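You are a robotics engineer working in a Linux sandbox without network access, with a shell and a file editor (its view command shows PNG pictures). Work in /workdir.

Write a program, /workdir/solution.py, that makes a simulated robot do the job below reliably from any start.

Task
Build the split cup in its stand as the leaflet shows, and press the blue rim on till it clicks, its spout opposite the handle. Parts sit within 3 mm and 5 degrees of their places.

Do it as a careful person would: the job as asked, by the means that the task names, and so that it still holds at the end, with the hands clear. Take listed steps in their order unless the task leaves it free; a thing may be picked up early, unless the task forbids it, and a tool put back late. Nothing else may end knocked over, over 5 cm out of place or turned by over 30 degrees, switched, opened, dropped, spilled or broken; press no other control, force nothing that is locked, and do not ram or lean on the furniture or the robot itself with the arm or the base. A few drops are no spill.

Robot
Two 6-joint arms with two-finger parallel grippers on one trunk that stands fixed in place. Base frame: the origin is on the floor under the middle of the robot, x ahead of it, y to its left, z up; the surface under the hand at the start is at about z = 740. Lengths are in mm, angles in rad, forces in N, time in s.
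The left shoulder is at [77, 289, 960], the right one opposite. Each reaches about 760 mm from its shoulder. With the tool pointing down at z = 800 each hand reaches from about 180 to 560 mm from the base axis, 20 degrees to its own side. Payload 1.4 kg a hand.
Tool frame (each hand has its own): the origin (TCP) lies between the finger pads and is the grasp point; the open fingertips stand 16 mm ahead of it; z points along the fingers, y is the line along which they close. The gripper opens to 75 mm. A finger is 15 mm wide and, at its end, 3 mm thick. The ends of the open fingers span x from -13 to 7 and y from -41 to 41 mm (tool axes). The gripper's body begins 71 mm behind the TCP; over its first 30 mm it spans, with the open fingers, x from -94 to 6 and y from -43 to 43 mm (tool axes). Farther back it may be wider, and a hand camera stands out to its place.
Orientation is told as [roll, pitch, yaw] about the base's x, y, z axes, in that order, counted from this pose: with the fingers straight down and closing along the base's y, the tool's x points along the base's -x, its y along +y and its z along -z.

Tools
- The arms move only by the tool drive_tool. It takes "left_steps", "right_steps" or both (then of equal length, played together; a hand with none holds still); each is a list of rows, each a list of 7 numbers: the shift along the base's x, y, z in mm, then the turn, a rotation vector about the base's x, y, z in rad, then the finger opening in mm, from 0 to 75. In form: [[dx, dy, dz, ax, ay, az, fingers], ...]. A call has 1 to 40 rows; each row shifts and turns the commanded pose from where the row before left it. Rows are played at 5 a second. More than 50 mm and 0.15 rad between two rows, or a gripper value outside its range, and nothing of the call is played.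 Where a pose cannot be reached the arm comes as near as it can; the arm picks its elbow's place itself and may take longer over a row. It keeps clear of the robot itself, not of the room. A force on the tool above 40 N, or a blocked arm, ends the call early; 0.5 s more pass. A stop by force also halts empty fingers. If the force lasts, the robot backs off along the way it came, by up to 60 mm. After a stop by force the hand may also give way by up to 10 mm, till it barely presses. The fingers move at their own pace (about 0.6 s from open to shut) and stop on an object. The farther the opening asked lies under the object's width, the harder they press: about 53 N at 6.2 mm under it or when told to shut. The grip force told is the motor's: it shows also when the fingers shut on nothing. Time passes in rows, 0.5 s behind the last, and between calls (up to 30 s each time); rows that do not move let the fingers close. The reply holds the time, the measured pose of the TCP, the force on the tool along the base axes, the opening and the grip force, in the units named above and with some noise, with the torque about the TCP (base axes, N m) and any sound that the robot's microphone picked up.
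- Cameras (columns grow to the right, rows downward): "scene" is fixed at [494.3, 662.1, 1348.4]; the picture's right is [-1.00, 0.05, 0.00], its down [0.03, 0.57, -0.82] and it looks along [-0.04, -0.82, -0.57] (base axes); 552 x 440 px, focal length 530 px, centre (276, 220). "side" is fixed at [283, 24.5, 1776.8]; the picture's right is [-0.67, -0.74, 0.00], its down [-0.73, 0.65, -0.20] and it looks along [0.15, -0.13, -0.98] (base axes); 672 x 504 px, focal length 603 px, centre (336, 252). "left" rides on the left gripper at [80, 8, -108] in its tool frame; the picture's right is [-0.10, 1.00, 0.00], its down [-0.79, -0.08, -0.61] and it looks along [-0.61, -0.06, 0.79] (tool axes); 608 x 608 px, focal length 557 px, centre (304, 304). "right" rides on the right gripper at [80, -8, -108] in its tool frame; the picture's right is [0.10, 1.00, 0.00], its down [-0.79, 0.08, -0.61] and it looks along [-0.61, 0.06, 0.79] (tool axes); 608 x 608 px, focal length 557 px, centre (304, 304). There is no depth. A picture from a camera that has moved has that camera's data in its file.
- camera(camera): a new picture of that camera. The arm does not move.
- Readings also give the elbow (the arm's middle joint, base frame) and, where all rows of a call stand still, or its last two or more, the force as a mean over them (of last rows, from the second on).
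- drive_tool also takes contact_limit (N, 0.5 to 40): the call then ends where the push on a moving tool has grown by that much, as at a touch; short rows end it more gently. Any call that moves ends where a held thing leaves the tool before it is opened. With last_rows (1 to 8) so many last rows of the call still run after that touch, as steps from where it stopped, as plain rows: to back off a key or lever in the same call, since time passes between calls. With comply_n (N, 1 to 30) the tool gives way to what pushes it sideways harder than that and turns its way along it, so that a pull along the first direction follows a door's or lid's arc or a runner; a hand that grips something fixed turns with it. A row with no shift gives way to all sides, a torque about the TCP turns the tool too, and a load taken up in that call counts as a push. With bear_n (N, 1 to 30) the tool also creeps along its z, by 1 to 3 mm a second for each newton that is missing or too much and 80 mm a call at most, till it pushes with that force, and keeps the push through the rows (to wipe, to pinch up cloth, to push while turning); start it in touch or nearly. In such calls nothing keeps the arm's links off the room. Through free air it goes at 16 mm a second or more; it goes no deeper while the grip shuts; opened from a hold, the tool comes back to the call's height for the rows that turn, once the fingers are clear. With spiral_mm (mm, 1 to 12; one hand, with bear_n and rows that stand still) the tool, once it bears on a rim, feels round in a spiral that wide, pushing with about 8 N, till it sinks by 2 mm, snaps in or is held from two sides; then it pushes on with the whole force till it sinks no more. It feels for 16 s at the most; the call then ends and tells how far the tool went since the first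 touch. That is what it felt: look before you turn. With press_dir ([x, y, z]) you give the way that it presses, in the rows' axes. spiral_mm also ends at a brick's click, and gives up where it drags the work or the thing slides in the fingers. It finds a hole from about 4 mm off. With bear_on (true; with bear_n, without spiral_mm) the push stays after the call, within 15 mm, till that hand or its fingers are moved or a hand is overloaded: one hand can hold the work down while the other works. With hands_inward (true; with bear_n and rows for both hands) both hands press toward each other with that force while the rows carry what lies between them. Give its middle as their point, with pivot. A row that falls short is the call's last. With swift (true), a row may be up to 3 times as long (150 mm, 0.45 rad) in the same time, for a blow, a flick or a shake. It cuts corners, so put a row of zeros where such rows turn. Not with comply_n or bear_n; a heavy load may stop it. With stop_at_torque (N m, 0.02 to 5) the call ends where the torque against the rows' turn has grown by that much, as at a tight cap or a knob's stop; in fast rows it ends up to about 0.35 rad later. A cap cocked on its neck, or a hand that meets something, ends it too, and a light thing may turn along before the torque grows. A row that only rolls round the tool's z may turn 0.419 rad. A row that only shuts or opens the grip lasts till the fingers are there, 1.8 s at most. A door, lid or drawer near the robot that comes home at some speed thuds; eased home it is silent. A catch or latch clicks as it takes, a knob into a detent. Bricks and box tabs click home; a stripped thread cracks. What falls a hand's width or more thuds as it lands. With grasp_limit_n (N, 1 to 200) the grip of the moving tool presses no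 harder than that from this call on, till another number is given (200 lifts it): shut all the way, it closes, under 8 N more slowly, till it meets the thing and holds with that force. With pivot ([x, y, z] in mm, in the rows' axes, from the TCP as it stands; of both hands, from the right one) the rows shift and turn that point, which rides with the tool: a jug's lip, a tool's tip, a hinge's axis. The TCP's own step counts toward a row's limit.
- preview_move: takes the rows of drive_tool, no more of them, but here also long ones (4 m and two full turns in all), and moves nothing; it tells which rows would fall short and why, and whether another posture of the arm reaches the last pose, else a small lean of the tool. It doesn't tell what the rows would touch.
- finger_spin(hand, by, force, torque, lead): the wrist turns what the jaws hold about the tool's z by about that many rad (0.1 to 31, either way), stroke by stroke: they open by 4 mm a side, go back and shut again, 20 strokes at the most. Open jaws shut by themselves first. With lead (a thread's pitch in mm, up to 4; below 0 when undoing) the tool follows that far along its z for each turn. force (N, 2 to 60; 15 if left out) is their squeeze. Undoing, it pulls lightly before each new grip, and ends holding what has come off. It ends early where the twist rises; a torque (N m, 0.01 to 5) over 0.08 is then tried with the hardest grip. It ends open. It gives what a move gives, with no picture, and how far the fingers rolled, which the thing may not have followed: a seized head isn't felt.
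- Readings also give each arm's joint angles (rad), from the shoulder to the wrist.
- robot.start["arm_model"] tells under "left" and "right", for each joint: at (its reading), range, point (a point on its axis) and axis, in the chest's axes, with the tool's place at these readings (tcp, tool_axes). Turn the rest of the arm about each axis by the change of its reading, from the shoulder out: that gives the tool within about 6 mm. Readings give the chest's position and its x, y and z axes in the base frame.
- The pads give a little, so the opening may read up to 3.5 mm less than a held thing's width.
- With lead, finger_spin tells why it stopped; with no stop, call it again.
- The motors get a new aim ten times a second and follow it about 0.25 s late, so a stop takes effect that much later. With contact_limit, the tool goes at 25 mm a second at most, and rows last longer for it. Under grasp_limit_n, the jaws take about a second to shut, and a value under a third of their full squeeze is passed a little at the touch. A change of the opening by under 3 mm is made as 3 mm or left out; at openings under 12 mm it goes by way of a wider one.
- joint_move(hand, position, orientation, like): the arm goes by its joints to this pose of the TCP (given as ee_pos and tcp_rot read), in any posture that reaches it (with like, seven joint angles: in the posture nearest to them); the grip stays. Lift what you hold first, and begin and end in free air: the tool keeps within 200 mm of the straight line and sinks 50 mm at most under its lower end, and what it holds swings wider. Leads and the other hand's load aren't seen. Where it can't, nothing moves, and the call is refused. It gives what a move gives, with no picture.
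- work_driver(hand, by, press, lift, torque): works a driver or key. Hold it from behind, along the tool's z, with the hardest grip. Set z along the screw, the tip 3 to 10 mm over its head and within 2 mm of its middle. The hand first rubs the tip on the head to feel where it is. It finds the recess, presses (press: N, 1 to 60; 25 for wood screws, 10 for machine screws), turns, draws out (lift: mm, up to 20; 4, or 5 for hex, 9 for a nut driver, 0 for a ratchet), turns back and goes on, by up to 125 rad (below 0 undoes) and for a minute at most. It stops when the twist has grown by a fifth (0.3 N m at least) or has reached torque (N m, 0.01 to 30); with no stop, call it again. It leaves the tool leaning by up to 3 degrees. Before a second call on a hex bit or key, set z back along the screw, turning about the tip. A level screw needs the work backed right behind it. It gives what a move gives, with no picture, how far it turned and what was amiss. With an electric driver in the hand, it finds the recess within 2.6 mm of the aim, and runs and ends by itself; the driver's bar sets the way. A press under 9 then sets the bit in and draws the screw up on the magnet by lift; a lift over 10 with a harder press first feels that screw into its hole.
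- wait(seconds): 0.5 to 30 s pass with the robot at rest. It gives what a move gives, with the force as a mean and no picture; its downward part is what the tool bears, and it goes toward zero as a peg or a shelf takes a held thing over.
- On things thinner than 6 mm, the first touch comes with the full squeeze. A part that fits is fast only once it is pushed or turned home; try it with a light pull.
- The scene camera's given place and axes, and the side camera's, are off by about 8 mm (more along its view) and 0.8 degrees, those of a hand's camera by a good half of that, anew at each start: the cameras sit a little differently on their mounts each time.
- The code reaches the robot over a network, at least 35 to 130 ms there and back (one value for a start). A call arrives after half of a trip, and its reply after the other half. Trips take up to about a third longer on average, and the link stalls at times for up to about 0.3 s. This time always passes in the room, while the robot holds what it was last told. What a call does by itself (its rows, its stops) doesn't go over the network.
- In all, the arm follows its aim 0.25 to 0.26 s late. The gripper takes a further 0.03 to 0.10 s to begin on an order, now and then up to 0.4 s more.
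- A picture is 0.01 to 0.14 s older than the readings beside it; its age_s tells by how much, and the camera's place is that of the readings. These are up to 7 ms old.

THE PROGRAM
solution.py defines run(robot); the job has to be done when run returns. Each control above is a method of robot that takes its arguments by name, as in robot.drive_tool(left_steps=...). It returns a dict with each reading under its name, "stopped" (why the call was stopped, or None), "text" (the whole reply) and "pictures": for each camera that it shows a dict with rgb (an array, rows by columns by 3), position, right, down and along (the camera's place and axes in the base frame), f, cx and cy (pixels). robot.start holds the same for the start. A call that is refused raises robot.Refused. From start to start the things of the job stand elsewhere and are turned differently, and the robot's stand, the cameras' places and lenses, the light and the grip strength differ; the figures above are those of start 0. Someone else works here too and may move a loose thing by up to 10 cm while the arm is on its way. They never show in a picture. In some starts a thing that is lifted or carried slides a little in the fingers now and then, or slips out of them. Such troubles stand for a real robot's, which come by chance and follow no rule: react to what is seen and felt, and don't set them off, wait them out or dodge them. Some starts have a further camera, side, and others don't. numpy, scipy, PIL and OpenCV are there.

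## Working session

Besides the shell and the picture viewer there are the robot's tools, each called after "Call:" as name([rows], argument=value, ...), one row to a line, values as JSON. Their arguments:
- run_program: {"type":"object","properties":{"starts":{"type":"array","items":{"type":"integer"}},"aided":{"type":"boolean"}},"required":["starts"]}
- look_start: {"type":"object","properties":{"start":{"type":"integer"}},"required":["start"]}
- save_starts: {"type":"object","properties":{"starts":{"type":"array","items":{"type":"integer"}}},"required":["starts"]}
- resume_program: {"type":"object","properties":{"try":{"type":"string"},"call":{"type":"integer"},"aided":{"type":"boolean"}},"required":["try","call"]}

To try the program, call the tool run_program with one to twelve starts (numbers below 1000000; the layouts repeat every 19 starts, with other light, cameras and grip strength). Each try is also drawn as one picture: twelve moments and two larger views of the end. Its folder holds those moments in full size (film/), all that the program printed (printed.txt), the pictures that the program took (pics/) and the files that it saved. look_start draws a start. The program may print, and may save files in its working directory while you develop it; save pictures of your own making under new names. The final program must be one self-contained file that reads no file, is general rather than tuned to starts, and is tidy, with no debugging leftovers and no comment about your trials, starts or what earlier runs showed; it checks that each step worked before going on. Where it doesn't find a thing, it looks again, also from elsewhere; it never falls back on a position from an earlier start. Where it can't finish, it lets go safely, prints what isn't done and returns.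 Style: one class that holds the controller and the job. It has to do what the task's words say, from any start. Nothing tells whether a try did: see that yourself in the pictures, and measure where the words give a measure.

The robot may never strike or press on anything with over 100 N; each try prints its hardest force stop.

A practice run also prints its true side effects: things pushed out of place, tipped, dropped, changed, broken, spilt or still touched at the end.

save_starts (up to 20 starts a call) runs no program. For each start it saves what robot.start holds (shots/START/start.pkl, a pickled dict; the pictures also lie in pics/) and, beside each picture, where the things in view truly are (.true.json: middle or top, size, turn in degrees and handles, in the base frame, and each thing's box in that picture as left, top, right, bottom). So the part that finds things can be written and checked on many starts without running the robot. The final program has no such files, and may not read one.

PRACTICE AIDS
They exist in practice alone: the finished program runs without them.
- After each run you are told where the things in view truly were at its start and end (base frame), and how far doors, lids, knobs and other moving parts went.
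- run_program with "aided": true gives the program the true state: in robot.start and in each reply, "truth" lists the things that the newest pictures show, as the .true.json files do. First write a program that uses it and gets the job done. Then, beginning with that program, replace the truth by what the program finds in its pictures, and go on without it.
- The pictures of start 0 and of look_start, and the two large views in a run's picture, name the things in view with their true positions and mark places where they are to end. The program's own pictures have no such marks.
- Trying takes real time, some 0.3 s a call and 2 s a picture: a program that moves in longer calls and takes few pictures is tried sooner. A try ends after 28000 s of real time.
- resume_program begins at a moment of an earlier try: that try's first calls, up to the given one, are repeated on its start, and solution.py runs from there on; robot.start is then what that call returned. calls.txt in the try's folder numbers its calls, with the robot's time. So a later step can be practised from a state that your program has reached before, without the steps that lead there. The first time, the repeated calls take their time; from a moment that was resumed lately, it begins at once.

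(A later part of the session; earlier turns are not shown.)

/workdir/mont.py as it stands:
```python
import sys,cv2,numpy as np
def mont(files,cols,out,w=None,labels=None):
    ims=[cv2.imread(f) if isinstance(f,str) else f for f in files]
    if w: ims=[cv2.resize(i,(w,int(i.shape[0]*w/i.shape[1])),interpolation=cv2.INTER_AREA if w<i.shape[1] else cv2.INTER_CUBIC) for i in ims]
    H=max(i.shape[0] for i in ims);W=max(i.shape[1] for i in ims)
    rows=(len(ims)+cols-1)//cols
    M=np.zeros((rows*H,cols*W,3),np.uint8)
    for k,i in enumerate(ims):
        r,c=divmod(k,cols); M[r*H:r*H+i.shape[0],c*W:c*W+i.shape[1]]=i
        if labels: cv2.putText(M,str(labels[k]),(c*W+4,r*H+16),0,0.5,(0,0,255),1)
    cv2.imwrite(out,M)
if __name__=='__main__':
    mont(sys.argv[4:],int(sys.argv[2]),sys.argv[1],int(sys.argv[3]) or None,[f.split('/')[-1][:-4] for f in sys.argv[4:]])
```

Call:
run_program(starts=[0], aided=true)

```text
start 0: the program ran to its end; ended at 25 s after 32 calls; force stops 0; side effects: none; picture: runs/002_start0/film.png
truly, at the start (base frame, mm): split cup middle [525.0, 148.0, 791.0], turned 0.0 degrees; wide divider middle [470.0, -305.0, 801.0], turned -90.0 degrees; medium divider middle [470.0, -185.0, 801.0], turned -90.0 degrees; medium divider middle [470.0, -345.0, 801.0], turned -90.0 degrees; narrow divider middle [470.0, -267.0, 801.0], turned -90.0 degrees; narrow divider middle [470.0, -227.0, 801.0], turned -90.0 degrees; cup handle middle [554.0, 231.0, 772.0], turned -113.0 degrees; spout rim middle [630.0, -241.0, 765.0], turned 0.0 degrees; cup stand middle [505.0, -35.0, 763.0], turned -90.0 degrees; split cup board middle [555.0, -35.0, 777.0], turned -90.0 degrees
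truly, at the end (base frame, mm): split cup middle [525.0, 148.0, 791.0], turned 0.0 degrees; wide divider middle [470.0, -305.0, 801.0], turned -90.0 degrees; medium divider middle [470.0, -185.0, 801.0], turned -90.0 degrees; medium divider middle [470.0, -345.0, 801.0], turned -90.0 degrees; narrow divider middle [470.0, -267.0, 801.0], turned -90.0 degrees; narrow divider middle [470.0, -227.0, 801.0], turned -90.0 degrees; cup handle middle [554.0, 231.0, 772.0], turned -113.0 degrees; spout rim middle [630.0, -241.0, 765.0], turned 0.0 degrees; cup stand middle [505.0, -35.0, 763.0], turned -90.0 degrees; split cup board middle [555.0, -35.0, 777.0], turned -90.0 degrees
3.0, 'tilt': 90, 'foot_top_z': [749.0, 796.0]}, {'name': 'spout rim', 'centre': [630.0, -241.0, 765.0], 'size': [144.0, 146.0, 31.0], 'yaw': 0.0, 'tilt': 0, 'foot_top_z': [749.0, 780.0]}, {'name': 'cup stand', 'centre': [505.0, -35.0, 763.0], 'size': [170.0, 145.0, 29.0], 'yaw': -90.0, 'tilt': 0, 'foot_top_z': [749.0, 778.0]}, {'name': 'split cup board', 'centre': [555.0, -35.0, 777.0], 'size': [820.0, 330.0, 75.0], 'yaw': -90.0, 'tilt': 0, 'foot_top_z': [740.0, 815.0]}, {'name': 'split cup leaflet', 'centre': [839.0, -16.0, 873.0], 'size': [420.0, 193.0, 265.0], 'yaw': -90.0, 'tilt': 0, 'foot_top_z': [740.0, 1005.0]}]
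left go [ 660   70 1000] err [-178.3   19.6   21.2] [-0.022  0.155 -0.   ] F [-8.2, 3.5, -4.6] w 75.0 None t 2.7 []
left go [ 660  -20 1000] err [-175.9  104.7   23.8] [-0.024  0.137 -0.006] F [2.1, 0.2, 2.4] w 75.0 None t 3.6 []
left go [ 660 -110 1000] err [-179.6  185.    21.6] [-0.021  0.137 -0.017] F [-5.2, 2.8, -1.8] w 75.0 None t 4.6 []
left go [ 650 -110  920] err [-184.1  189.4    3.1] [ 0.032  0.192 -0.012] F [11.0, -5.9, 1.1] w 75.0 None t 5.9 []
left go [650 -20 920] err [-183.2  189.1    6.8] [0.011 0.18  0.025] F [9.8, -2.8, 1.3] w 75.0 None t 7.2 []
left go [650  70 920] err [-181.5  190.3    7.2] [0.003 0.178 0.025] F [9.2, -1.3, 1.7] w 75.0 None t 8.5 []
left go [520 148 930] err [-174.6  185.     9.8] [-0.007  0.152  0.021] F [6.2, 0.4, 0.7] w 75.0 None t 10.2 []
left go [500 148 900] err [-179.4  185.2   13.7] [-0.013  0.129  0.007] F [-7.4, -0.2, -1.6] w 75.0 None t 11.5 []
left go [470 148 880] err [-188.3  186.6   15.7] [-0.001  0.206  0.007] F [4.7, -0.2, 0.1] w 75.0 None t 12.8 []
left go [470 260 880] err [-181.5  184.1   15.5] [-0.006  0.138  0.03 ] F [-5.8, -2.9, -0.3] w 75.0 None t 14.3 []
left go [470 -35 860] err [-184.5  193.3   16.7] [-0.001  0.155 -0.024] F [-4.7, 2.1, 0.0] w 75.0 None t 16.8 []
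left go [400 150 960] err [-180.8  182.8   11.1] [-0.014  0.162  0.034] F [0.3, -0.6, -2.6] w 75.0 None t 18.9 []
right go [ 420 -270  930] err [-0.3  0.   1.9] [ 0.007 -0.019  0.017] F [-7.4, -0.8, -2.1] w 75.0 None t 21.1 []
right go [ 580 -240  920] err [-79.7 -18.5   7.7] [ 0.008 -0.031  0.   ] F [-11.7, -2.2, -2.6] w 75.0 None t 22.4 []
right go [ 470 -400  920] err [-85.3 -10.6   1.3] [ 0.003  0.027 -0.039] F [7.0, -0.8, 1.8] w 75.0 None t 25.1 []
right hand would fall short: row 1 (row 1: joint 4 at its end (1 is at the shoulder); short by 164.0 mm and 0.0 rad; no clear posture reaches the last pose from here)
```

```bash
cd /workdir; cut -c1-600 runs/002_start0/printed.txt | head -42; ls runs/002_start0 runs/002_start0/pics | head -30; head -12 runs/002_start0/calls.txt | cut -c1-200
```

```text
['Refused', 'start']
left go [ 450  100 1020] err [ 0.5 -7.4  7.3] [-0.03  -0.021  0.   ] F [-8.7, 3.9, -4.7] w 75.0 None t 1.6 []
time: 1.6
left_ee_pos: [450.5, 92.6, 1027.3]
left_tcp_rot: [-0.032, -0.321, 0.01]
left_contact_force: [-8.7, 3.9, -4.7]
left_ft_torque: [-0.09, 0.01, 0.08]
left_gripper_width: 75.0
left_grip_force: 0.1
left_joint angles: [0.489, 0.63, 0.0, 0.791, 1.424, 1.695, 0.476]
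left_elbow: [215.0, 218.0, 1173.2]
right_ee_pos: [255.4, -468.8, 966.0]
right_tcp_rot: [0.0, 0.016, -0.007]
right_contact_force: [0.1, -0.5, -0.6]
right_ft_torque: [0.01, -0.01, 0.0]
right_gripper_width: 75.0
right_grip_force: 0.0
right_joint angles: [-0.611, 0.093, 0.0, 1.787, 1.274, 1.58, -0.604]
right_elbow: [96.0, -325.0, 1223.0]
left joints allow a turn about the tool's z of: [2.618, -1.571]
chest position: [0.1, 0.1, 959.9]
chest axes: [[1.0, 0.0, 0.0], [0.0, 1.0, 0.0], [0.0, 0.0, 1.0]]
['stopped', 'text', 'time', 'left_ee_pos', 'left_tcp_rot', 'left_contact_force', 'left_ft_torque', 'left_gripper_width', 'left_grip_force', 'left_joint angles', 'left_elbow', 'right_ee_pos', 'right_tcp_rot', 'right_contact_force', 'right_ft_torque', 'right_gripper_width', 'right_grip_force', 'right_joint angles', 'right_elbow', "left joints allow a turn about the tool's z of", 'chest position', 'chest axes', 'truth', 'pictures']
taken
['stopped', 'text', 'taken', 'truth', 'pictures']
[{'name': 'split cup', 'centre': [525.0, 148.0, 791.0], 'size': [135.0, 125.0, 85.0], 'yaw': 0.0, 'tilt': 0, 'foot_top_z': [749.0, 834.0]}, {'name': 'wide divider', 'centre': [470.0, -305.0, 801.0], 'size': [2.0, 102.0, 105.0], 'yaw': -90.0, 'tilt': 0, 'foot_top_z': [749.0, 854.0]}, {'name': 'medium divider', 'centre': [470.0, -185.0, 801.0], 'size': [2.0, 95.0, 105.0], 'yaw': -90.0, 'tilt': 0, 'foot_top_z': [749.0, 854.0]}, {'name': 'medium divider', 'centre': [470.0, -345.0, 801.0], 'size': [2.0, 95.0, 105.0], 'yaw': -90.0, 'tilt': 0, 'foot_top_z': [749.0, 854.0]}, {'name': 'narrow divider',
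left go [ 660   70 1000] err [-178.3   19.6   21.2] [-0.022  0.155 -0.   ] F [-8.2, 3.5, -4.6] w 75.0 None t 2.7 []
left go [ 660  -20 1000] err [-175.9  104.7   23.8] [-0.024  0.137 -0.006] F [2.1, 0.2, 2.4] w 75.0 None t 3.6 []
left go [ 660 -110 1000] err [-179.6  185.    21.6] [-0.021  0.137 -0.017] F [-5.2, 2.8, -1.8] w 75.0 None t 4.6 []
left go [ 650 -110  920] err [-184.1  189.4    3.1] [ 0.032  0.192 -0.012] F [11.0, -5.9, 1.1] w 75.0 None t 5.9 []
left go [650 -20 920] err [-183.2  189.1    6.8] [0.011 0.18  0.025] F [9.8, -2.8, 1.3] w 75.0 None t 7.2 []
left go [650  70 920] err [-181.5  190.3    7.2] [0.003 0.178 0.025] F [9.2, -1.3, 1.7] w 75.0 None t 8.5 []
left go [520 148 930] err [-174.6  185.     9.8] [-0.007  0.152  0.021] F [6.2, 0.4, 0.7] w 75.0 None t 10.2 []
left go [500 148 900] err [-179.4  185.2   13.7] [-0.013  0.129  0.007] F [-7.4, -0.2, -1.6] w 75.0 None t 11.5 []
left go [470 148 880] err [-188.3  186.6   15.7] [-0.001  0.206  0.007] F [4.7, -0.2, 0.1] w 75.0 None t 12.8 []
left go [470 260 880] err [-181.5  184.1   15.5] [-0.006  0.138  0.03 ] F [-5.8, -2.9, -0.3] w 75.0 None t 14.3 []
left go [470 -35 860] err [-184.5  193.3   16.7] [-0.001  0.155 -0.024] F [-4.7, 2.1, 0.0] w 75.0 None t 16.8 []
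left go [400 150 960] err [-180.8  182.8   11.1] [-0.014  0.162  0.034] F [0.3, -0.6, -2.6] w 75.0 None t 18.9 []
right go [ 420 -270  930] err [-0.3  0.   1.9] [ 0.007 -0.019  0.017] F [-7.4, -0.8, -2.1] w 75.0 None t 21.1 []
right go [ 580 -240  920] err [-79.7 -18.5   7.7] [ 0.008 -0.031  0.   ] F [-11.7, -2.2, -2.6] w 75.0 None t 22.4 []
right go [ 470 -400  920] err [-85.3 -10.6   1.3] [ 0.003  0.027 -0.039] F [7.0, -0.8, 1.8] w 75.0 None t 25.1 []
right hand would fall short: row 1 (row 1: joint 4 at its end (1 is at the shoulder); short by 164.0 mm and 0.0 rad; no clear posture reaches the last pose from here)
runs/002_start0:
calls.txt
film
film.png
pics
printed.txt
solution.py

runs/002_start0/pics:
000_left.json
000_left.png
000_right.json
000_right.png
000_scene.json
000_scene.png
000_side.json
000_side.png
002_left.json
002_left.png
004_left.json
004_left.png
006_left.json
006_left.png
008_left.json
008_left.png
011_left.json
011_left.png
013_left.json
013_left.png
015_left.json
1 1.6 s drive_tool
2 1.7 s camera
3 2.7 s drive_tool
4 2.8 s camera
5 3.6 s drive_tool
6 3.7 s camera
7 4.6 s drive_tool
8 4.7 s camera
9 5.9 s drive_tool
10 6.0 s camera
11 7.2 s drive_tool
12 7.3 s camera
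```

```bash
cd /workdir; cat > kin.py <<'E'
import numpy as np, pickle
from scipy.spatial.transform import Rotation as Rot
np.set_printoptions(precision=3,suppress=True,linewidth=160)
for s in (0,5):
  d=pickle.load(open(f'shots/{s}/start.pkl','rb'))
  for h in('left','right'):
    m=d['arm_model'][h]; idx=[0,1,3,4,5,6]
    at=np.array(m['at'])[idx]; P=np.array(m['point'])[idx]; A=np.array(m['axis'])[idx]
    q=np.array([0,0,np.pi/2,0,np.pi/2,0])
    R=np.eye(3);t=np.zeros(3)
    for i in range(6):
        print(h,i,R@P[i]+t,R@A[i])
        Ri=Rot.from_rotvec(A[i]/np.linalg.norm(A[i])*(q[i]-at[i])).as_matrix()
        t=t+R@(P[i]-Ri@P[i]); R=R@Ri
    print(R@m['tcp']+t, (R@np.array(m['tool_axes']).T).T.round(3).tolist())
E
python3 kin.py
```

```text
left 0 [ 60.  300.  -40.9] [ 0.  0. -1.]
left 1 [ 79.981 300.01    0.   ] [0. 1. 0.]
left 2 [ 80.04  299.986 263.983] [ 0.  1. -0.]
left 3 [325.058 299.929 324.011] [0. 1. 0.]
left 4 [399.02  299.958 363.497] [ 0. -0.  1.]
left 5 [434.359 299.972 323.997] [-1.  0.  0.]
[565.402 300.002 279.917] [[-0.0, 0.0, -1.0], [0.0, 1.0, 0.0], [1.0, -0.0, -0.0]]
right 0 [  60.  -300.   -40.9] [0. 0. 1.]
right 1 [  79.973 -299.939    0.   ] [-0.  1.  0.]
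right 2 [  80.009 -300.002  264.024] [-0.  1. -0.]
right 3 [ 324.986 -299.939  324.034] [-0.  1. -0.]
right 4 [ 399.001 -300.011  363.573] [ 0. -0. -1.]
right 5 [ 434.295 -299.995  324.037] [ 1. -0.  0.]
[ 565.255 -299.992  280.055] [[0.0, 0.0, -1.0], [0.0, 1.0, 0.0], [1.0, -0.0, 0.0]]
left 0 [ 60.  300.  -40.9] [ 0.  0. -1.]
left 1 [ 79.982 299.993  -0.   ] [-0.  1.  0.]
left 2 [ 79.988 300.015 264.043] [-0.  1.  0.]
left 3 [324.987 300.003 323.984] [-0.  1.  0.]
left 4 [399.014 300.013 363.537] [0. 0. 1.]
left 5 [434.289 300.027 324.021] [-1. -0.  0.]
[565.327 300.018 280.015] [[-0.0, 0.0, -1.0], [0.0, 1.0, 0.0], [1.0, 0.0, -0.0]]
right 0 [  60.  -300.   -40.9] [0. 0. 1.]
right 1 [  79.997 -299.99    -0.   ] [0. 1. 0.]
right 2 [  79.985 -300.014  263.969] [0. 1. 0.]
right 3 [ 325.022 -299.984  323.981] [0. 1. 0.]
right 4 [ 398.988 -299.991  363.457] [-0.  0. -1.]
right 5 [ 434.325 -299.991  323.991] [ 1. -0. -0.]
[ 565.247 -300.017  279.929] [[-0.0, 0.0, -1.0], [0.0, 1.0, 0.0], [1.0, -0.0, -0.0]]
```

```bash
cd /workdir; cat > base.py <<'E'
import numpy as np, pickle, time
from scipy.spatial.transform import Rotation as Rot
np.set_printoptions(precision=3,suppress=True,linewidth=200)
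R0=np.diag([-1.,1,-1])
T0=np.array([[0,0,1.],[0,1,0],[-1,0,0]])
SIDE={'left':1,'right':-1}
def rpy(r,p,y): return Rot.from_euler('xyz',[r,p,y]).as_matrix()@R0
def rx(a): c,s=np.cos(a),np.sin(a); return np.array([[1,0,0],[0,c,-s],[0,s,c]])
def ry(a): c,s=np.cos(a),np.sin(a); return np.array([[c,0,s],[0,1,0],[-s,0,c]])
def rz(a): c,s=np.cos(a),np.sin(a); return np.array([[c,-s,0],[s,c,0],[0,0,1]])
LO=np.array([-2.5,-1.536,0.24,-1.536,-1.536,-2.059]); HI=np.array([2.5,2.059,3.054,1.536,1.536,2.059])
def fk(h,q):
    R=rz(q[0]); p=np.array([60,300*SIDE[h],960.])+R@[20,0,0]
    R=R@ry(q[1]); p=p+R@[0,0,264]
    R=R@ry(q[2]-np.pi/2); p=p+R@[245,0,60]
    R=R@ry(q[3]); p=p+R@[74,0,0]
    R=R@rz(q[4])@rx(q[5]); p=p+R@[166.3,0,-44]
    return p,R@T0
def ik(h,p,R):
    W=np.array(p)-166.3*R[:,2]-44*R[:,0]-[60,300*SIDE[h],960]
    t=np.arctan2(W[1],W[0]); M=rz(-t)@R@T0.T
    psi=np.arcsin(np.clip(M[1,0],-1,1)); phi=np.arctan2(-M[2,0],M[0,0]); rho=np.arctan2(-M[1,2],M[1,1])
    a=np.hypot(W[0],W[1])-20-74*np.cos(phi); b=W[2]+74*np.sin(phi)
    L=np.hypot(245,60); c=(a*a+b*b-264**2-L*L)/(2*264*L)
    if abs(c)>1: return None
    e=np.arccos(c); q2=np.arctan2(a,b)-np.arctan2(L*np.sin(e),264+L*c); q3=e+np.arctan2(60,245)
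    return np.array([t,q2,q3,phi-q2-q3+np.pi/2,psi,rho])
def margin(h,p,R):
    q=ik(h,p,R)
    return -1 if q is None else min(np.min(q-LO-[0,0,.2,0,0,0]),np.min(HI-q))
def joints(h,r):
    a=r[h+'_joint angles']; s=SIDE[h]
    return np.array([-s*a[0],a[1],a[3],a[4],s*(a[5]-np.pi/2),-s*a[6]])
def camtool(h):
    s=SIDE[h]; c=np.array([80,8*s,-108.]); al=np.array([-0.61,-0.061*s,0.79]); al/=np.linalg.norm(al)
    r=np.array([-0.0995*s,0.995,0]); r-=al*(r@al); r/=np.linalg.norm(r)
    return c,np.c_[r,np.cross(al,r),al]
def lookpose(h,tgt,dist,az,el,px=(0,-0.2)):
    """camera at dist from tgt, looking with azimuth az and el below level; target at px (tan units)"""
    c,C=camtool(h); v=C@[px[0],px[1],1]; v/=np.linalg.norm(v)
    d=np.array([np.cos(az)*np.cos(el),np.sin(az)*np.cos(el),-np.sin(el)])
    A=Rot.align_vectors([d],[v])[0].as_matrix(); best=None
    for a in np.arange(0,6.28,0.05):
        R=Rot.from_rotvec(d*a).as_matrix()@A; p=np.array(tgt)-d*dist-R@c
        m=min(margin(h,p,R),0.2)
        if m>0.02:
            sc=m-0.1*abs(ik(h,p,R)[5])
            if best is None or sc>best[0]: best=(sc,p,R)
    return best and best[1:]
class B:
    def __init__(s,robot):
        s.r=robot; s.last=robot.start; s.cmd={}; s.g={}; s.log=[]
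        for h in('left','right'):
            s.cmd[h]=s.pose(h); s.g[h]=75
    def pose(s,h):
        return np.array(s.last[h+'_ee_pos'],float), rpy(*s.last[h+'_tcp_rot'])
    def play(s,h,poses,hold=0,**k):
        p,R=s.cmd[h]; rows=[]
        for a,A in poses:
            rows.append([float(x) for x in list(a-p)+list(Rot.from_matrix(A@R.T).as_rotvec())+[s.g[h]]]); p,R=a,A
        rows+=[[0]*6+[s.g[h]]]*hold
        for i in range(0,len(rows),40):
            s.last=s.r.drive_tool(**{h+'_steps':rows[i:i+40]},**k)
        s.cmd[h]=(p,R)
        q,Q=s.pose(h)
        print(h,'go',np.round(p,1),'err',np.round(q-p,1),np.round(Rot.from_matrix(Q@R.T).as_rotvec(),3),'dq',joints(h,s.last)-ik(h,p,R),'F',s.last[h+'_contact_force'],'w',s.last[h+'_gripper_width'],s.last['stopped'],'t',s.last['time'])
        return s.last
    def go(s,h,p,R=None,g=None,step=35,**k):
        p0,Ra=s.cmd[h]; R=Ra if R is None else R
        if g is not None: s.g[h]=g
        d=np.array(p,float)-p0; w=Rot.from_matrix(R@Ra.T).as_rotvec()
        n=int(max(1,np.ceil(np.linalg.norm(d)/step),np.ceil(np.linalg.norm(w)/0.13)))
        return s.play(h,[(p0+d*i/n,Rot.from_rotvec(w*i/n).as_matrix()@Ra) for i in range(1,n+1)],**k)
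    def jgo(s,h,p,R,**k):
        a=ik(h,*s.cmd[h]); b=ik(h,p,R)
        for n in range(1,200):
            P=[fk(h,a+(b-a)*i/n) for i in range(n+1)]
            if all(np.linalg.norm(P[i+1][0]-P[i][0])<40 and Rot.from_matrix(P[i+1][1]@P[i][1].T).magnitude()<.14 for i in range(n)): break
        return s.play(h,P[1:],**k)
    def pic(s,c):
        r=s.r.camera(camera=c); s.log.append((c,r['pictures'][c],{k:v for k,v in s.last.items() if k!='pictures'},r.get('truth'))); return r
    def look(s,h,tgt,dist,az,el,px=(0,-0.2)):
        x=lookpose(h,tgt,dist,np.radians(az),np.radians(el),px)
        if x is None: print('no pose',h,tgt,dist,az,el); return
        s.jgo(h,*x,hold=1); s.pic(h)
    def save(s): pickle.dump(s.log,open('log.pkl','wb'))
E
cat > t.py <<'E'
from base import *
d=pickle.load(open('shots/0/start.pkl','rb'))
for h in SIDE:
    print(fk(h,joints(h,d))[0],d[h+'_ee_pos'],ik(h,d[h+'_ee_pos'],rpy(*d[h+'_tcp_rot'])),joints(h,d))
for h,t,dist,az,el in [('left',[840,90,880],260,0,25),('right',[840,-110,880],260,0,25),('left',[840,90,880],300,-10,25),('right',[840,-110,880],300,10,25),('left',[525,148,820],230,-20,65),('left',[525,148,820],230,-60,60),('left',[525,148,820],230,60,60),('left',[525,148,820],230,-20,80),('left',[525,148,820],230,80,40),('right',[470,-185,800],230,-80,40),('left',[470,-185,800],230,-80,30),('right',[470,-345,800],230,80,30),('right',[630,-241,770],230,10,50),('right',[630,-241,770],230,10,60),('right',[505,-35,770],230,30,60),('right',[505,-35,770],230,30,75)]:
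    x=lookpose(h,t,dist,np.radians(az),np.radians(el))
    print(h,t,dist,az,el,x and (x[0],ik(h,*x)))
E
python3 t.py
```

```text
[310.779 116.863 969.041] [310.3, 116.8, 968.6] [-0.553  0.286  1.543  1.311 -0.01  -0.541] [-0.553  0.286  1.541  1.312 -0.009 -0.541]
[ 255.26  -469.138  965.865] [255.4, -468.8, 966.0] [-0.61   0.092  1.787  1.274 -0.008 -0.603] [-0.611  0.093  1.787  1.274 -0.009 -0.604]
left [840, 90, 880] 260 0 25 (array([727.947, 112.29 , 941.327]), array([-0.14 ,  1.115,  0.727,  0.305, -0.316, -1.363]))
right [840, -110, 880] 260 0 25 (array([ 728.257, -132.004,  941.993]), array([0.108, 1.117, 0.703, 0.348, 0.338, 1.31 ]))
left [840, 90, 880] 300 -10 25 (array([698.324, 137.009, 959.559]), array([-0.075,  1.059,  0.717,  0.462, -0.499, -1.14 ]))
right [840, -110, 880] 300 10 25 (array([ 698.564, -156.628,  960.207]), array([0.043, 1.075, 0.665, 0.523, 0.516, 1.08 ]))
left [525, 148, 820] 230 -20 65 (array([493.102, 140.265, 914.805]), array([-0.528,  0.906,  0.845,  1.332,  0.365,  0.527]))
left [525, 148, 820] 230 -60 60 (array([506.419, 170.308, 916.034]), array([-0.359,  0.839,  0.888,  1.301,  0.028,  0.775]))
left [525, 148, 820] 230 60 60 (array([486.154,  90.951, 892.813]), array([-0.801,  1.038,  1.067,  1.272,  0.961,  1.316]))
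left [525, 148, 820] 230 -20 80 (array([503.09 , 130.805, 916.383]), array([-0.601,  0.917,  0.894,  1.33 ,  0.476,  1.084]))
left [525, 148, 820] 230 80 40 (array([489.824,  71.616, 874.712]), array([-0.838,  1.104,  1.089,  1.354,  1.089,  1.886]))
right [470, -185, 800] 230 -80 40 (array([ 435.887, -106.848,  852.858]), array([ 0.882,  1.026,  1.415,  1.287, -1.082, -1.603]))
left [470, -185, 800] 230 -80 30 (array([ 459.564, -113.135,  869.223]), array([-0.721,  1.094,  0.651,  0.943, -0.387,  0.414]))
right [470, -345, 800] 230 80 30 (array([ 435.716, -432.157,  835.966]), array([-0.784,  1.1  ,  1.554,  1.337,  1.251,  1.563]))
right [630, -241, 770] 230 10 50 (array([ 583.266, -239.983,  858.771]), array([ 0.189,  1.081,  0.676,  1.12 , -0.176, -0.242]))
right [630, -241, 770] 230 10 60 (array([ 588.171, -227.247,  860.147]), array([ 0.322,  1.106,  0.724,  1.088, -0.439, -0.763]))
right [505, -35, 770] 230 30 60 (array([470.863, -39.299, 864.242]), array([ 0.682,  1.079,  0.679,  1.294, -0.271, -0.284]))
right [505, -35, 770] 230 30 75 (array([476.298, -24.912, 865.602]), array([ 0.798,  1.15 ,  0.643,  1.341, -0.47 , -0.901]))
```

```bash
cd /workdir; cat base.py > solution.py; cat >> solution.py <<'E'
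def run(robot):
    b=B(robot)
    home={h:b.cmd[h] for h in SIDE}
    b.look('left',[850,90,900],260,0,25,(0,-0.25))
    b.look('left',[820,60,830],260,-5,28,(0,-0.25))
    cup=[520,172,820]
    for d,az,el in [(230,-20,65),(230,-60,60),(230,60,60),(230,-20,85),(230,80,35),(230,60,25),(220,-10,45),(220,-90,45),(220,-10,20)]:
        b.look('left',cup,d,az,el)
    b.jgo('left',[400,200,900],rpy(0,0,0))
    for d,az,el in [(190,-20,80),(190,-20,50),(190,60,45),(190,-90,45),(190,30,35)]:
        b.look('left',[405,204,757],d,az,el,(0,-.1))
    b.jgo('left',[450,280,920],rpy(0,0,0))
    b.look('left',[525,275,800],190,0,55)
    b.jgo('left',*home['left'])
    b.look('left',[470,-185,800],260,-80,30)
    b.jgo('left',*home['left'])
    b.look('right',[850,-110,900],260,0,25,(0,-0.25))
    b.look('right',[810,-100,810],240,5,30,(0,-0.25))
    b.jgo('right',[520,-260,940],rpy(0,-.3,0))
    for d,az,el in [(260,10,50),(250,10,70),(280,-30,45),(280,60,45)]:
        b.look('right',[619,-260,770],d,az,el)
    b.jgo('right',[450,-150,940],rpy(0,-.1,0.3))
    for d,az,el in [(230,30,60),(230,30,80),(230,0,35)]:
        b.look('right',[505,-35,770],d,az,el)
    b.jgo('right',[350,-150,940],rpy(0,-.1,0.3))
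    for d,az,el in [(260,0,60),(260,0,25),(280,60,30)]:
        b.look('right',[470,-270,810],d,az,el)
    b.save()
E
```

```text
(no output)
```

Call:
run_program(starts=[7], aided=true)

```text
start 7: the program ran to its end; ended at 94 s after 67 calls; force stops 4, the hardest at 53 N; side effects: none; picture: runs/003_start7/film.png
truly, at the start (base frame, mm): split cup middle [520.0, 172.0, 791.0], turned -15.0 degrees; wide divider middle [470.0, -305.0, 801.0], turned -90.0 degrees; medium divider middle [470.0, -185.0, 801.0], turned -90.0 degrees; medium divider middle [470.0, -345.0, 801.0], turned -90.0 degrees; narrow divider middle [470.0, -267.0, 801.0], turned -90.0 degrees; narrow divider middle [470.0, -227.0, 801.0], turned -90.0 degrees; cup handle middle [405.0, 204.0, 757.0], turned 33.0 degrees; spout rim middle [619.0, -260.0, 765.0], turned -167.0 degrees; cup stand middle [505.0, -35.0, 763.0], turned -90.0 degrees; split cup board middle [555.0, -35.0, 777.0], turned -90.0 degrees
truly, at the end (base frame, mm): split cup middle [494.0, 140.0, 791.0], turned -45.0 degrees; wide divider middle [470.0, -305.0, 801.0], turned -90.0 degrees; medium divider middle [470.0, -183.0, 801.0], turned -90.0 degrees; medium divider middle [470.0, -345.0, 801.0], turned -90.0 degrees; narrow divider middle [470.0, -265.0, 801.0], turned -90.0 degrees; narrow divider middle [470.0, -225.0, 801.0], turned -90.0 degrees; cup handle middle [397.0, 208.0, 757.0], turned 2.0 degrees; spout rim middle [619.0, -261.0, 765.0], turned -167.0 degrees; cup stand middle [505.0, -35.0, 763.0], turned -90.0 degrees; split cup board middle [555.0, -35.0, 777.0], turned -90.0 degrees
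 dq [ 0.843 -0.005  0.811 -0.65   0.235 -1.505] F [-0.3, -0.1, -4.1] w 75.0 None t 59.2
right go [ 737.3 -138.5  962.9] err [-2.1 -1.5 13.9] [-0.017 -0.012  0.001] dq [ 0.001 -0.023 -0.013  0.03  -0.011 -0.018] F [-6.5, -0.9, 1.2] w 75.0 None t 63.4
right go [ 724.  -135.7  873.7] err [ 0.1  2.7 13.9] [-0.005 -0.004 -0.012] dq [ 0.006 -0.025 -0.002  0.021 -0.019  0.008] F [-1.3, -0.2, 2.5] w 75.0 None t 64.8
right go [ 520. -260.  940.] err [10.3  6.9 -5.4] [ 0.031 -0.016 -0.022] dq [ 0.003  0.028 -0.023 -0.024  0.021  0.033] F [11.1, 1.5, 2.2] w 75.0 None t 67.5
right go [ 556.4 -272.4  882.9] err [ 1.8 -1.6  7.3] [-0.013 -0.02  -0.01 ] dq [ 0.002 -0.021  0.011 -0.009 -0.016  0.007] F [-11.9, -0.6, -3.0] w 75.0 None t 68.7
right go [ 581.3 -243.4  882.5] err [-0.4  2.2  4.9] [ 0.03  -0.012 -0.01 ] dq [-0.003 -0.02   0.011 -0.006  0.024  0.012] F [-13.7, -5.8, -0.8] w 75.0 None t 71.7
right go [ 537.7 -186.1  871.2] err [-0.9  1.   3.4] [0.025 0.009 0.014] dq [ 0.    -0.047  0.064 -0.044  0.024 -0.028] F [-9.9, -7.6, 0.5] w 75.0 None t 73.6
right go [ 573.5 -334.8  891. ] err [ -6.3  -3.6 -19.1] [-0.014  0.047 -0.016] dq [-0.003  0.025  0.025 -0.008 -0.02   0.012] F [1.5, 0.1, -3.7] w 75.0 None t 76.4
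right go [ 450. -150.  940.] err [ 5.3  4.7 -6.5] [0.023 0.003 0.053] dq [-0.     0.027 -0.021 -0.011  0.027 -0.051] F [9.6, 4.2, 2.6] w 75.0 None t 78.2
right go [470.9 -39.3 864.2] err [-6.6  0.3  3.8] [ 0.013  0.015 -0.007] dq [ 0.002 -0.028  0.033 -0.001  0.018  0.012] F [-9.5, -7.9, -2.0] w 75.0 None t 80.2
right go [479.8 -22.2 866.3] err [-0.6  1.4  5.4] [ 0.032 -0.004 -0.017] dq [-0.003 -0.019  0.007 -0.005  0.019  0.016] F [-10.4, -11.0, -0.9] w 75.0 None t 82.5
right go [429.5 -12.5 832.1] err [ -2.1  -2.  -10.5] [-0.02   0.04   0.009] dq [-0.002  0.026 -0.011  0.011  0.02  -0.017] F [5.4, 8.9, -2.1] w 75.0 None t 84.9
right go [ 350. -150.  940.] err [ 8.9 -1.  -1.8] [-0.029 -0.029  0.012] dq [ 0.005  0.017 -0.017 -0.014 -0.038 -0.011] F [5.3, 2.4, 2.0] w 75.0 None t 87.1
right go [ 425.8 -262.6  931.7] err [-0.9  2.4  1.4] [ 0.018 -0.009 -0.01 ] dq [-0.001 -0.014  0.01  -0.009  0.015  0.011] F [-8.2, -0.3, -2.2] w 75.0 None t 88.7
right go [ 363.7 -260.8  883.7] err [-2.9 -0.  -3.3] [-0.003  0.031  0.012] dq [-0.004  0.013 -0.011  0.025  0.013 -0.006] F [4.6, 0.9, 0.4] w 75.0 None t 90.6
right go [ 421.4 -377.5  901.7] err [-2.1 -3.2  1. ] [-0.022  0.    -0.01 ] dq [-0.002 -0.02   0.019 -0.017 -0.018  0.014] F [-8.4, 4.6, -1.5] w 75.0 None t 93.5
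```

```bash
cd /workdir; cut -c1-330 runs/003_start7/printed.txt | sed 's/dq \[[^]]*\]//' | head -24; ls runs/003_start7 runs/003_start7/pics/*left.png | tr '\n' ' '; python3 mont.py v/a.png 2 0 runs/003_start7/pics/00[24]_left.png $(ls runs/003_start7/pics/*right.png | sed -n '2,3p')
```

```text
left go [736.9 118.8 962.1] err [-4.   2.5  1.9] [0.018 0.016 0.006]  F [-13.2, 1.8, -1.2] w 75.0 None t 3.4
left go [715.5  96.  902.5] err [2.  2.4 6.4] [-0.007 -0.007  0.017]  F [-14.8, 4.0, -0.9] w 75.0 None t 4.8
left go [490.1 165.2 915.5] err [  3.2  -3.7 -13.3] [-0.013  0.009  0.02 ]  F [11.5, -6.1, 0.6] w 75.0 None t 9.2
left go [502.5 194.7 916.1] err [-0.8  2.5 -9.5] [0.019 0.02  0.022]  F [11.1, -3.5, 1.6] w 75.0 None t 10.7
left go [483.  113.5 892.6] err [ 0.1 -1.6  5.4] [-0.038 -0.011  0.018]  F [-2.3, 3.5, 2.1] w 75.0 None t 13.7
left go [504.2 152.5 917.1] err [ -1.    2.9 -12.5] [0.033 0.013 0.006]  F [-0.6, 0.0, -2.3] w 75.0 None t 15.6
left go [484.   91.3 867.5] err [ 2.  -1.7  7.5] [-0.049 -0.02   0.018]  F [-0.4, 1.6, 2.1] w 75.0 None t 18.6
left go [481.3 103.9 882.7] err [ -7.1   5.2 -15.9] [ 0.044  0.048 -0.019]  F [1.5, -1.8, -2.9] w 75.0 None t 25.4
left go [473.2 172.  897.7] err [-1.1 -0.4 -7.7] [0.018 0.023 0.018]  F [7.8, -5.2, 0.3] w 75.0 None t 28.7
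left go [515.6 250.4 865.3] err [-1.4 -1.   3.2] [ 0.022 -0.03  -0.016]  F [-6.0, -4.4, 2.9] w 75.0 None t 34.0
left go [445.4 177.8 871.2] err [-0.4 -1.2 -5.2] [-0.008  0.026  0.006]  F [6.7, -2.5, -1.5] w 75.0 None t 39.4
left go [400. 200. 900.] err [8.2 0.2 2.2] [ 0.01  -0.049 -0.017]  F [-9.0, 2.0, -1.8] w 75.0 None t 41.4
left go [403.3 199.7 813.6] err [ 0.6 -4.3  9.4] [-0.027 -0.02   0.024]  F [-9.2, 3.2, 3.9] w 75.0 None t 43.4
left go [379.  213.4 806.6] err [-2.9  1.7 -2.8] [ 0.023  0.025 -0.017]  F [5.7, -2.1, -2.0] w 75.0 None t 45.3
left go [380.6 163.8 788.9] err [-3.2 57.3  9.9] [-1.163 -0.506  1.082]  F [5.2, -3.4, -1.8] w 75.0 stopped in row 8 (left hand): the force on the tool passed its limit at 53 N (the readings are from after the stop); the commanded pose is now the measured one t 47.4
left go [404.7 251.  788.9] err [-95.   83.3 -27.4] [1.485 0.222 0.509]  F [-8.3, 21.6, 23.3] w 73.8 None t 52.3
left go [364.6 173.  782.1] err [-55.  163.3 -18.5] [ 0.857  1.868 -1.682]  F [-4.6, 0.9, 5.1] w 75.0 stopped in row 3 (left hand): the force on the tool passed its limit at 51 N (the readings are from after the stop); the commanded pose is now the measured one t 53.4
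left go [450. 280. 920.] err [-137.4   71.7 -154.5] [-0.005 -0.211  2.314]  F [-3.5, -0.9, 2.5] w 75.0 None t 54.4
left go [511.  269.6 860.3] err [-199.2   79.7 -100.6] [-0.235 -0.241  2.381]  F [0.2, 0.0, 2.4] w 75.0 stopped in row 2 (left hand): the force on the tool passed its limit at 48 N (the readings are from after the stop); the commanded pose is now the measured one t 55.4
left go [309.9 118.1 969.5] err [  -2.2  227.5 -206.2] [ 0.013 -0.175  2.316]  F [3.6, 1.4, -3.3] w 75.0 None t 56.2
left go [458.5 -86.6 883.7] err [-123.9  398.8 -127.9] [0.058 0.855 2.988]  F [3.4, 0.7, 1.2] w 75.0 stopped in row 5 (left hand): the force on the tool passed its limit at 50 N (the readings are from after the stop); the commanded pose is now the measured one t 57.8
left go [309.9 118.1 969.5] err [ -14.   251.7 -185.2] [ 0.333 -0.083  2.316]  F [-0.3, -0.1, -4.1] w 75.0 None t 59.2
right go [ 737.3 -138.5  962.9] err [-2.1 -1.5 13.9] [-0.017 -0.012  0.001]  F [-6.5, -0.9, 1.2] w 75.0 None t 63.4
right go [ 724.  -135.7  873.7] err [ 0.1  2.7 13.9] [-0.005 -0.004 -0.012]  F [-1.3, -0.2, 2.5] w 75.0 None t 64.8
runs/003_start7/pics/000_left.png runs/003_start7/pics/002_left.png runs/003_start7/pics/004_left.png runs/003_start7/pics/007_left.png runs/003_start7/pics/009_left.png runs/003_start7/pics/011_left.png runs/003_start7/pics/014_left.png runs/003_start7/pics/016_left.png runs/003_start7/pics/019_left.png runs/003_start7/pics/021_left.png runs/003_start7/pics/024_left.png runs/003_start7/pics/027_left.png runs/003_start7/pics/030_left.png runs/003_start7/pics/033_left.png runs/003_start7/pics/035_left.png runs/003_start7/pics/038_left.png runs/003_start7/pics/040_left.png runs/003_start7/pics/043_left.png runs/003_start7/pics/047_left.png  runs/003_start7: calls.txt film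 film.png log.pkl pics printed.txt solution.py 
```

View /workdir/v/a.png

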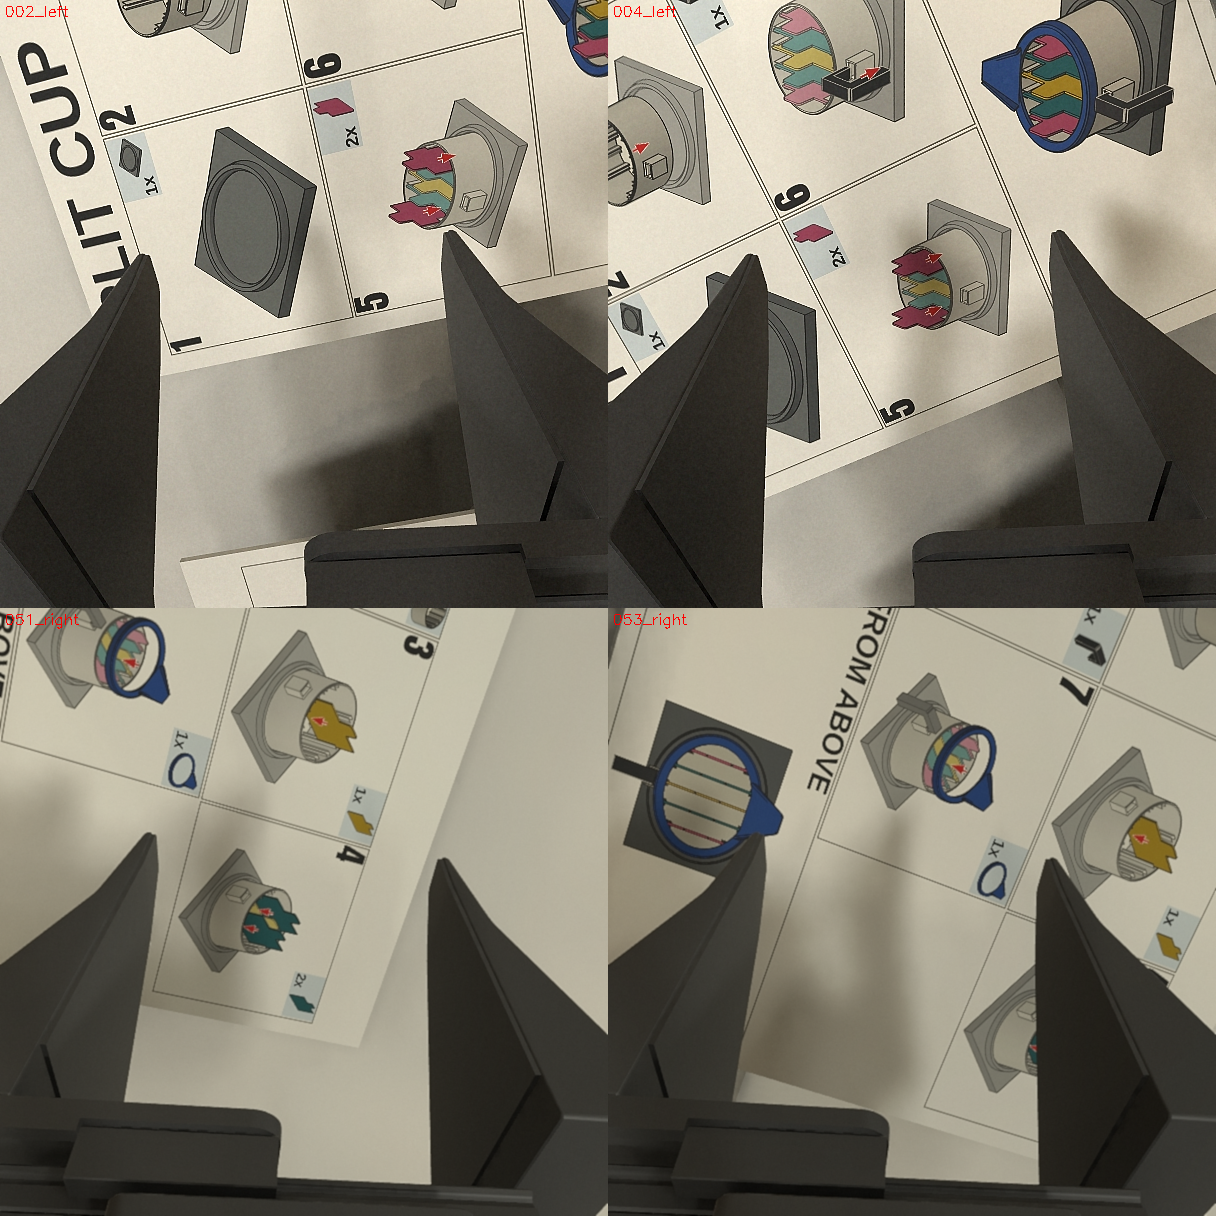

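```bash
cd /workdir; python3 mont.py v/a.png 3 0 runs/003_start7/pics/0{07,09,11,14,16,19,21,24,27}_left.png; python3 mont.py v/b.png 3 0 runs/003_start7/pics/0{30,33}_left.png  $(ls runs/003_start7/pics/*right.png | sed -n '4,7p')
```

```text
(no output)
```

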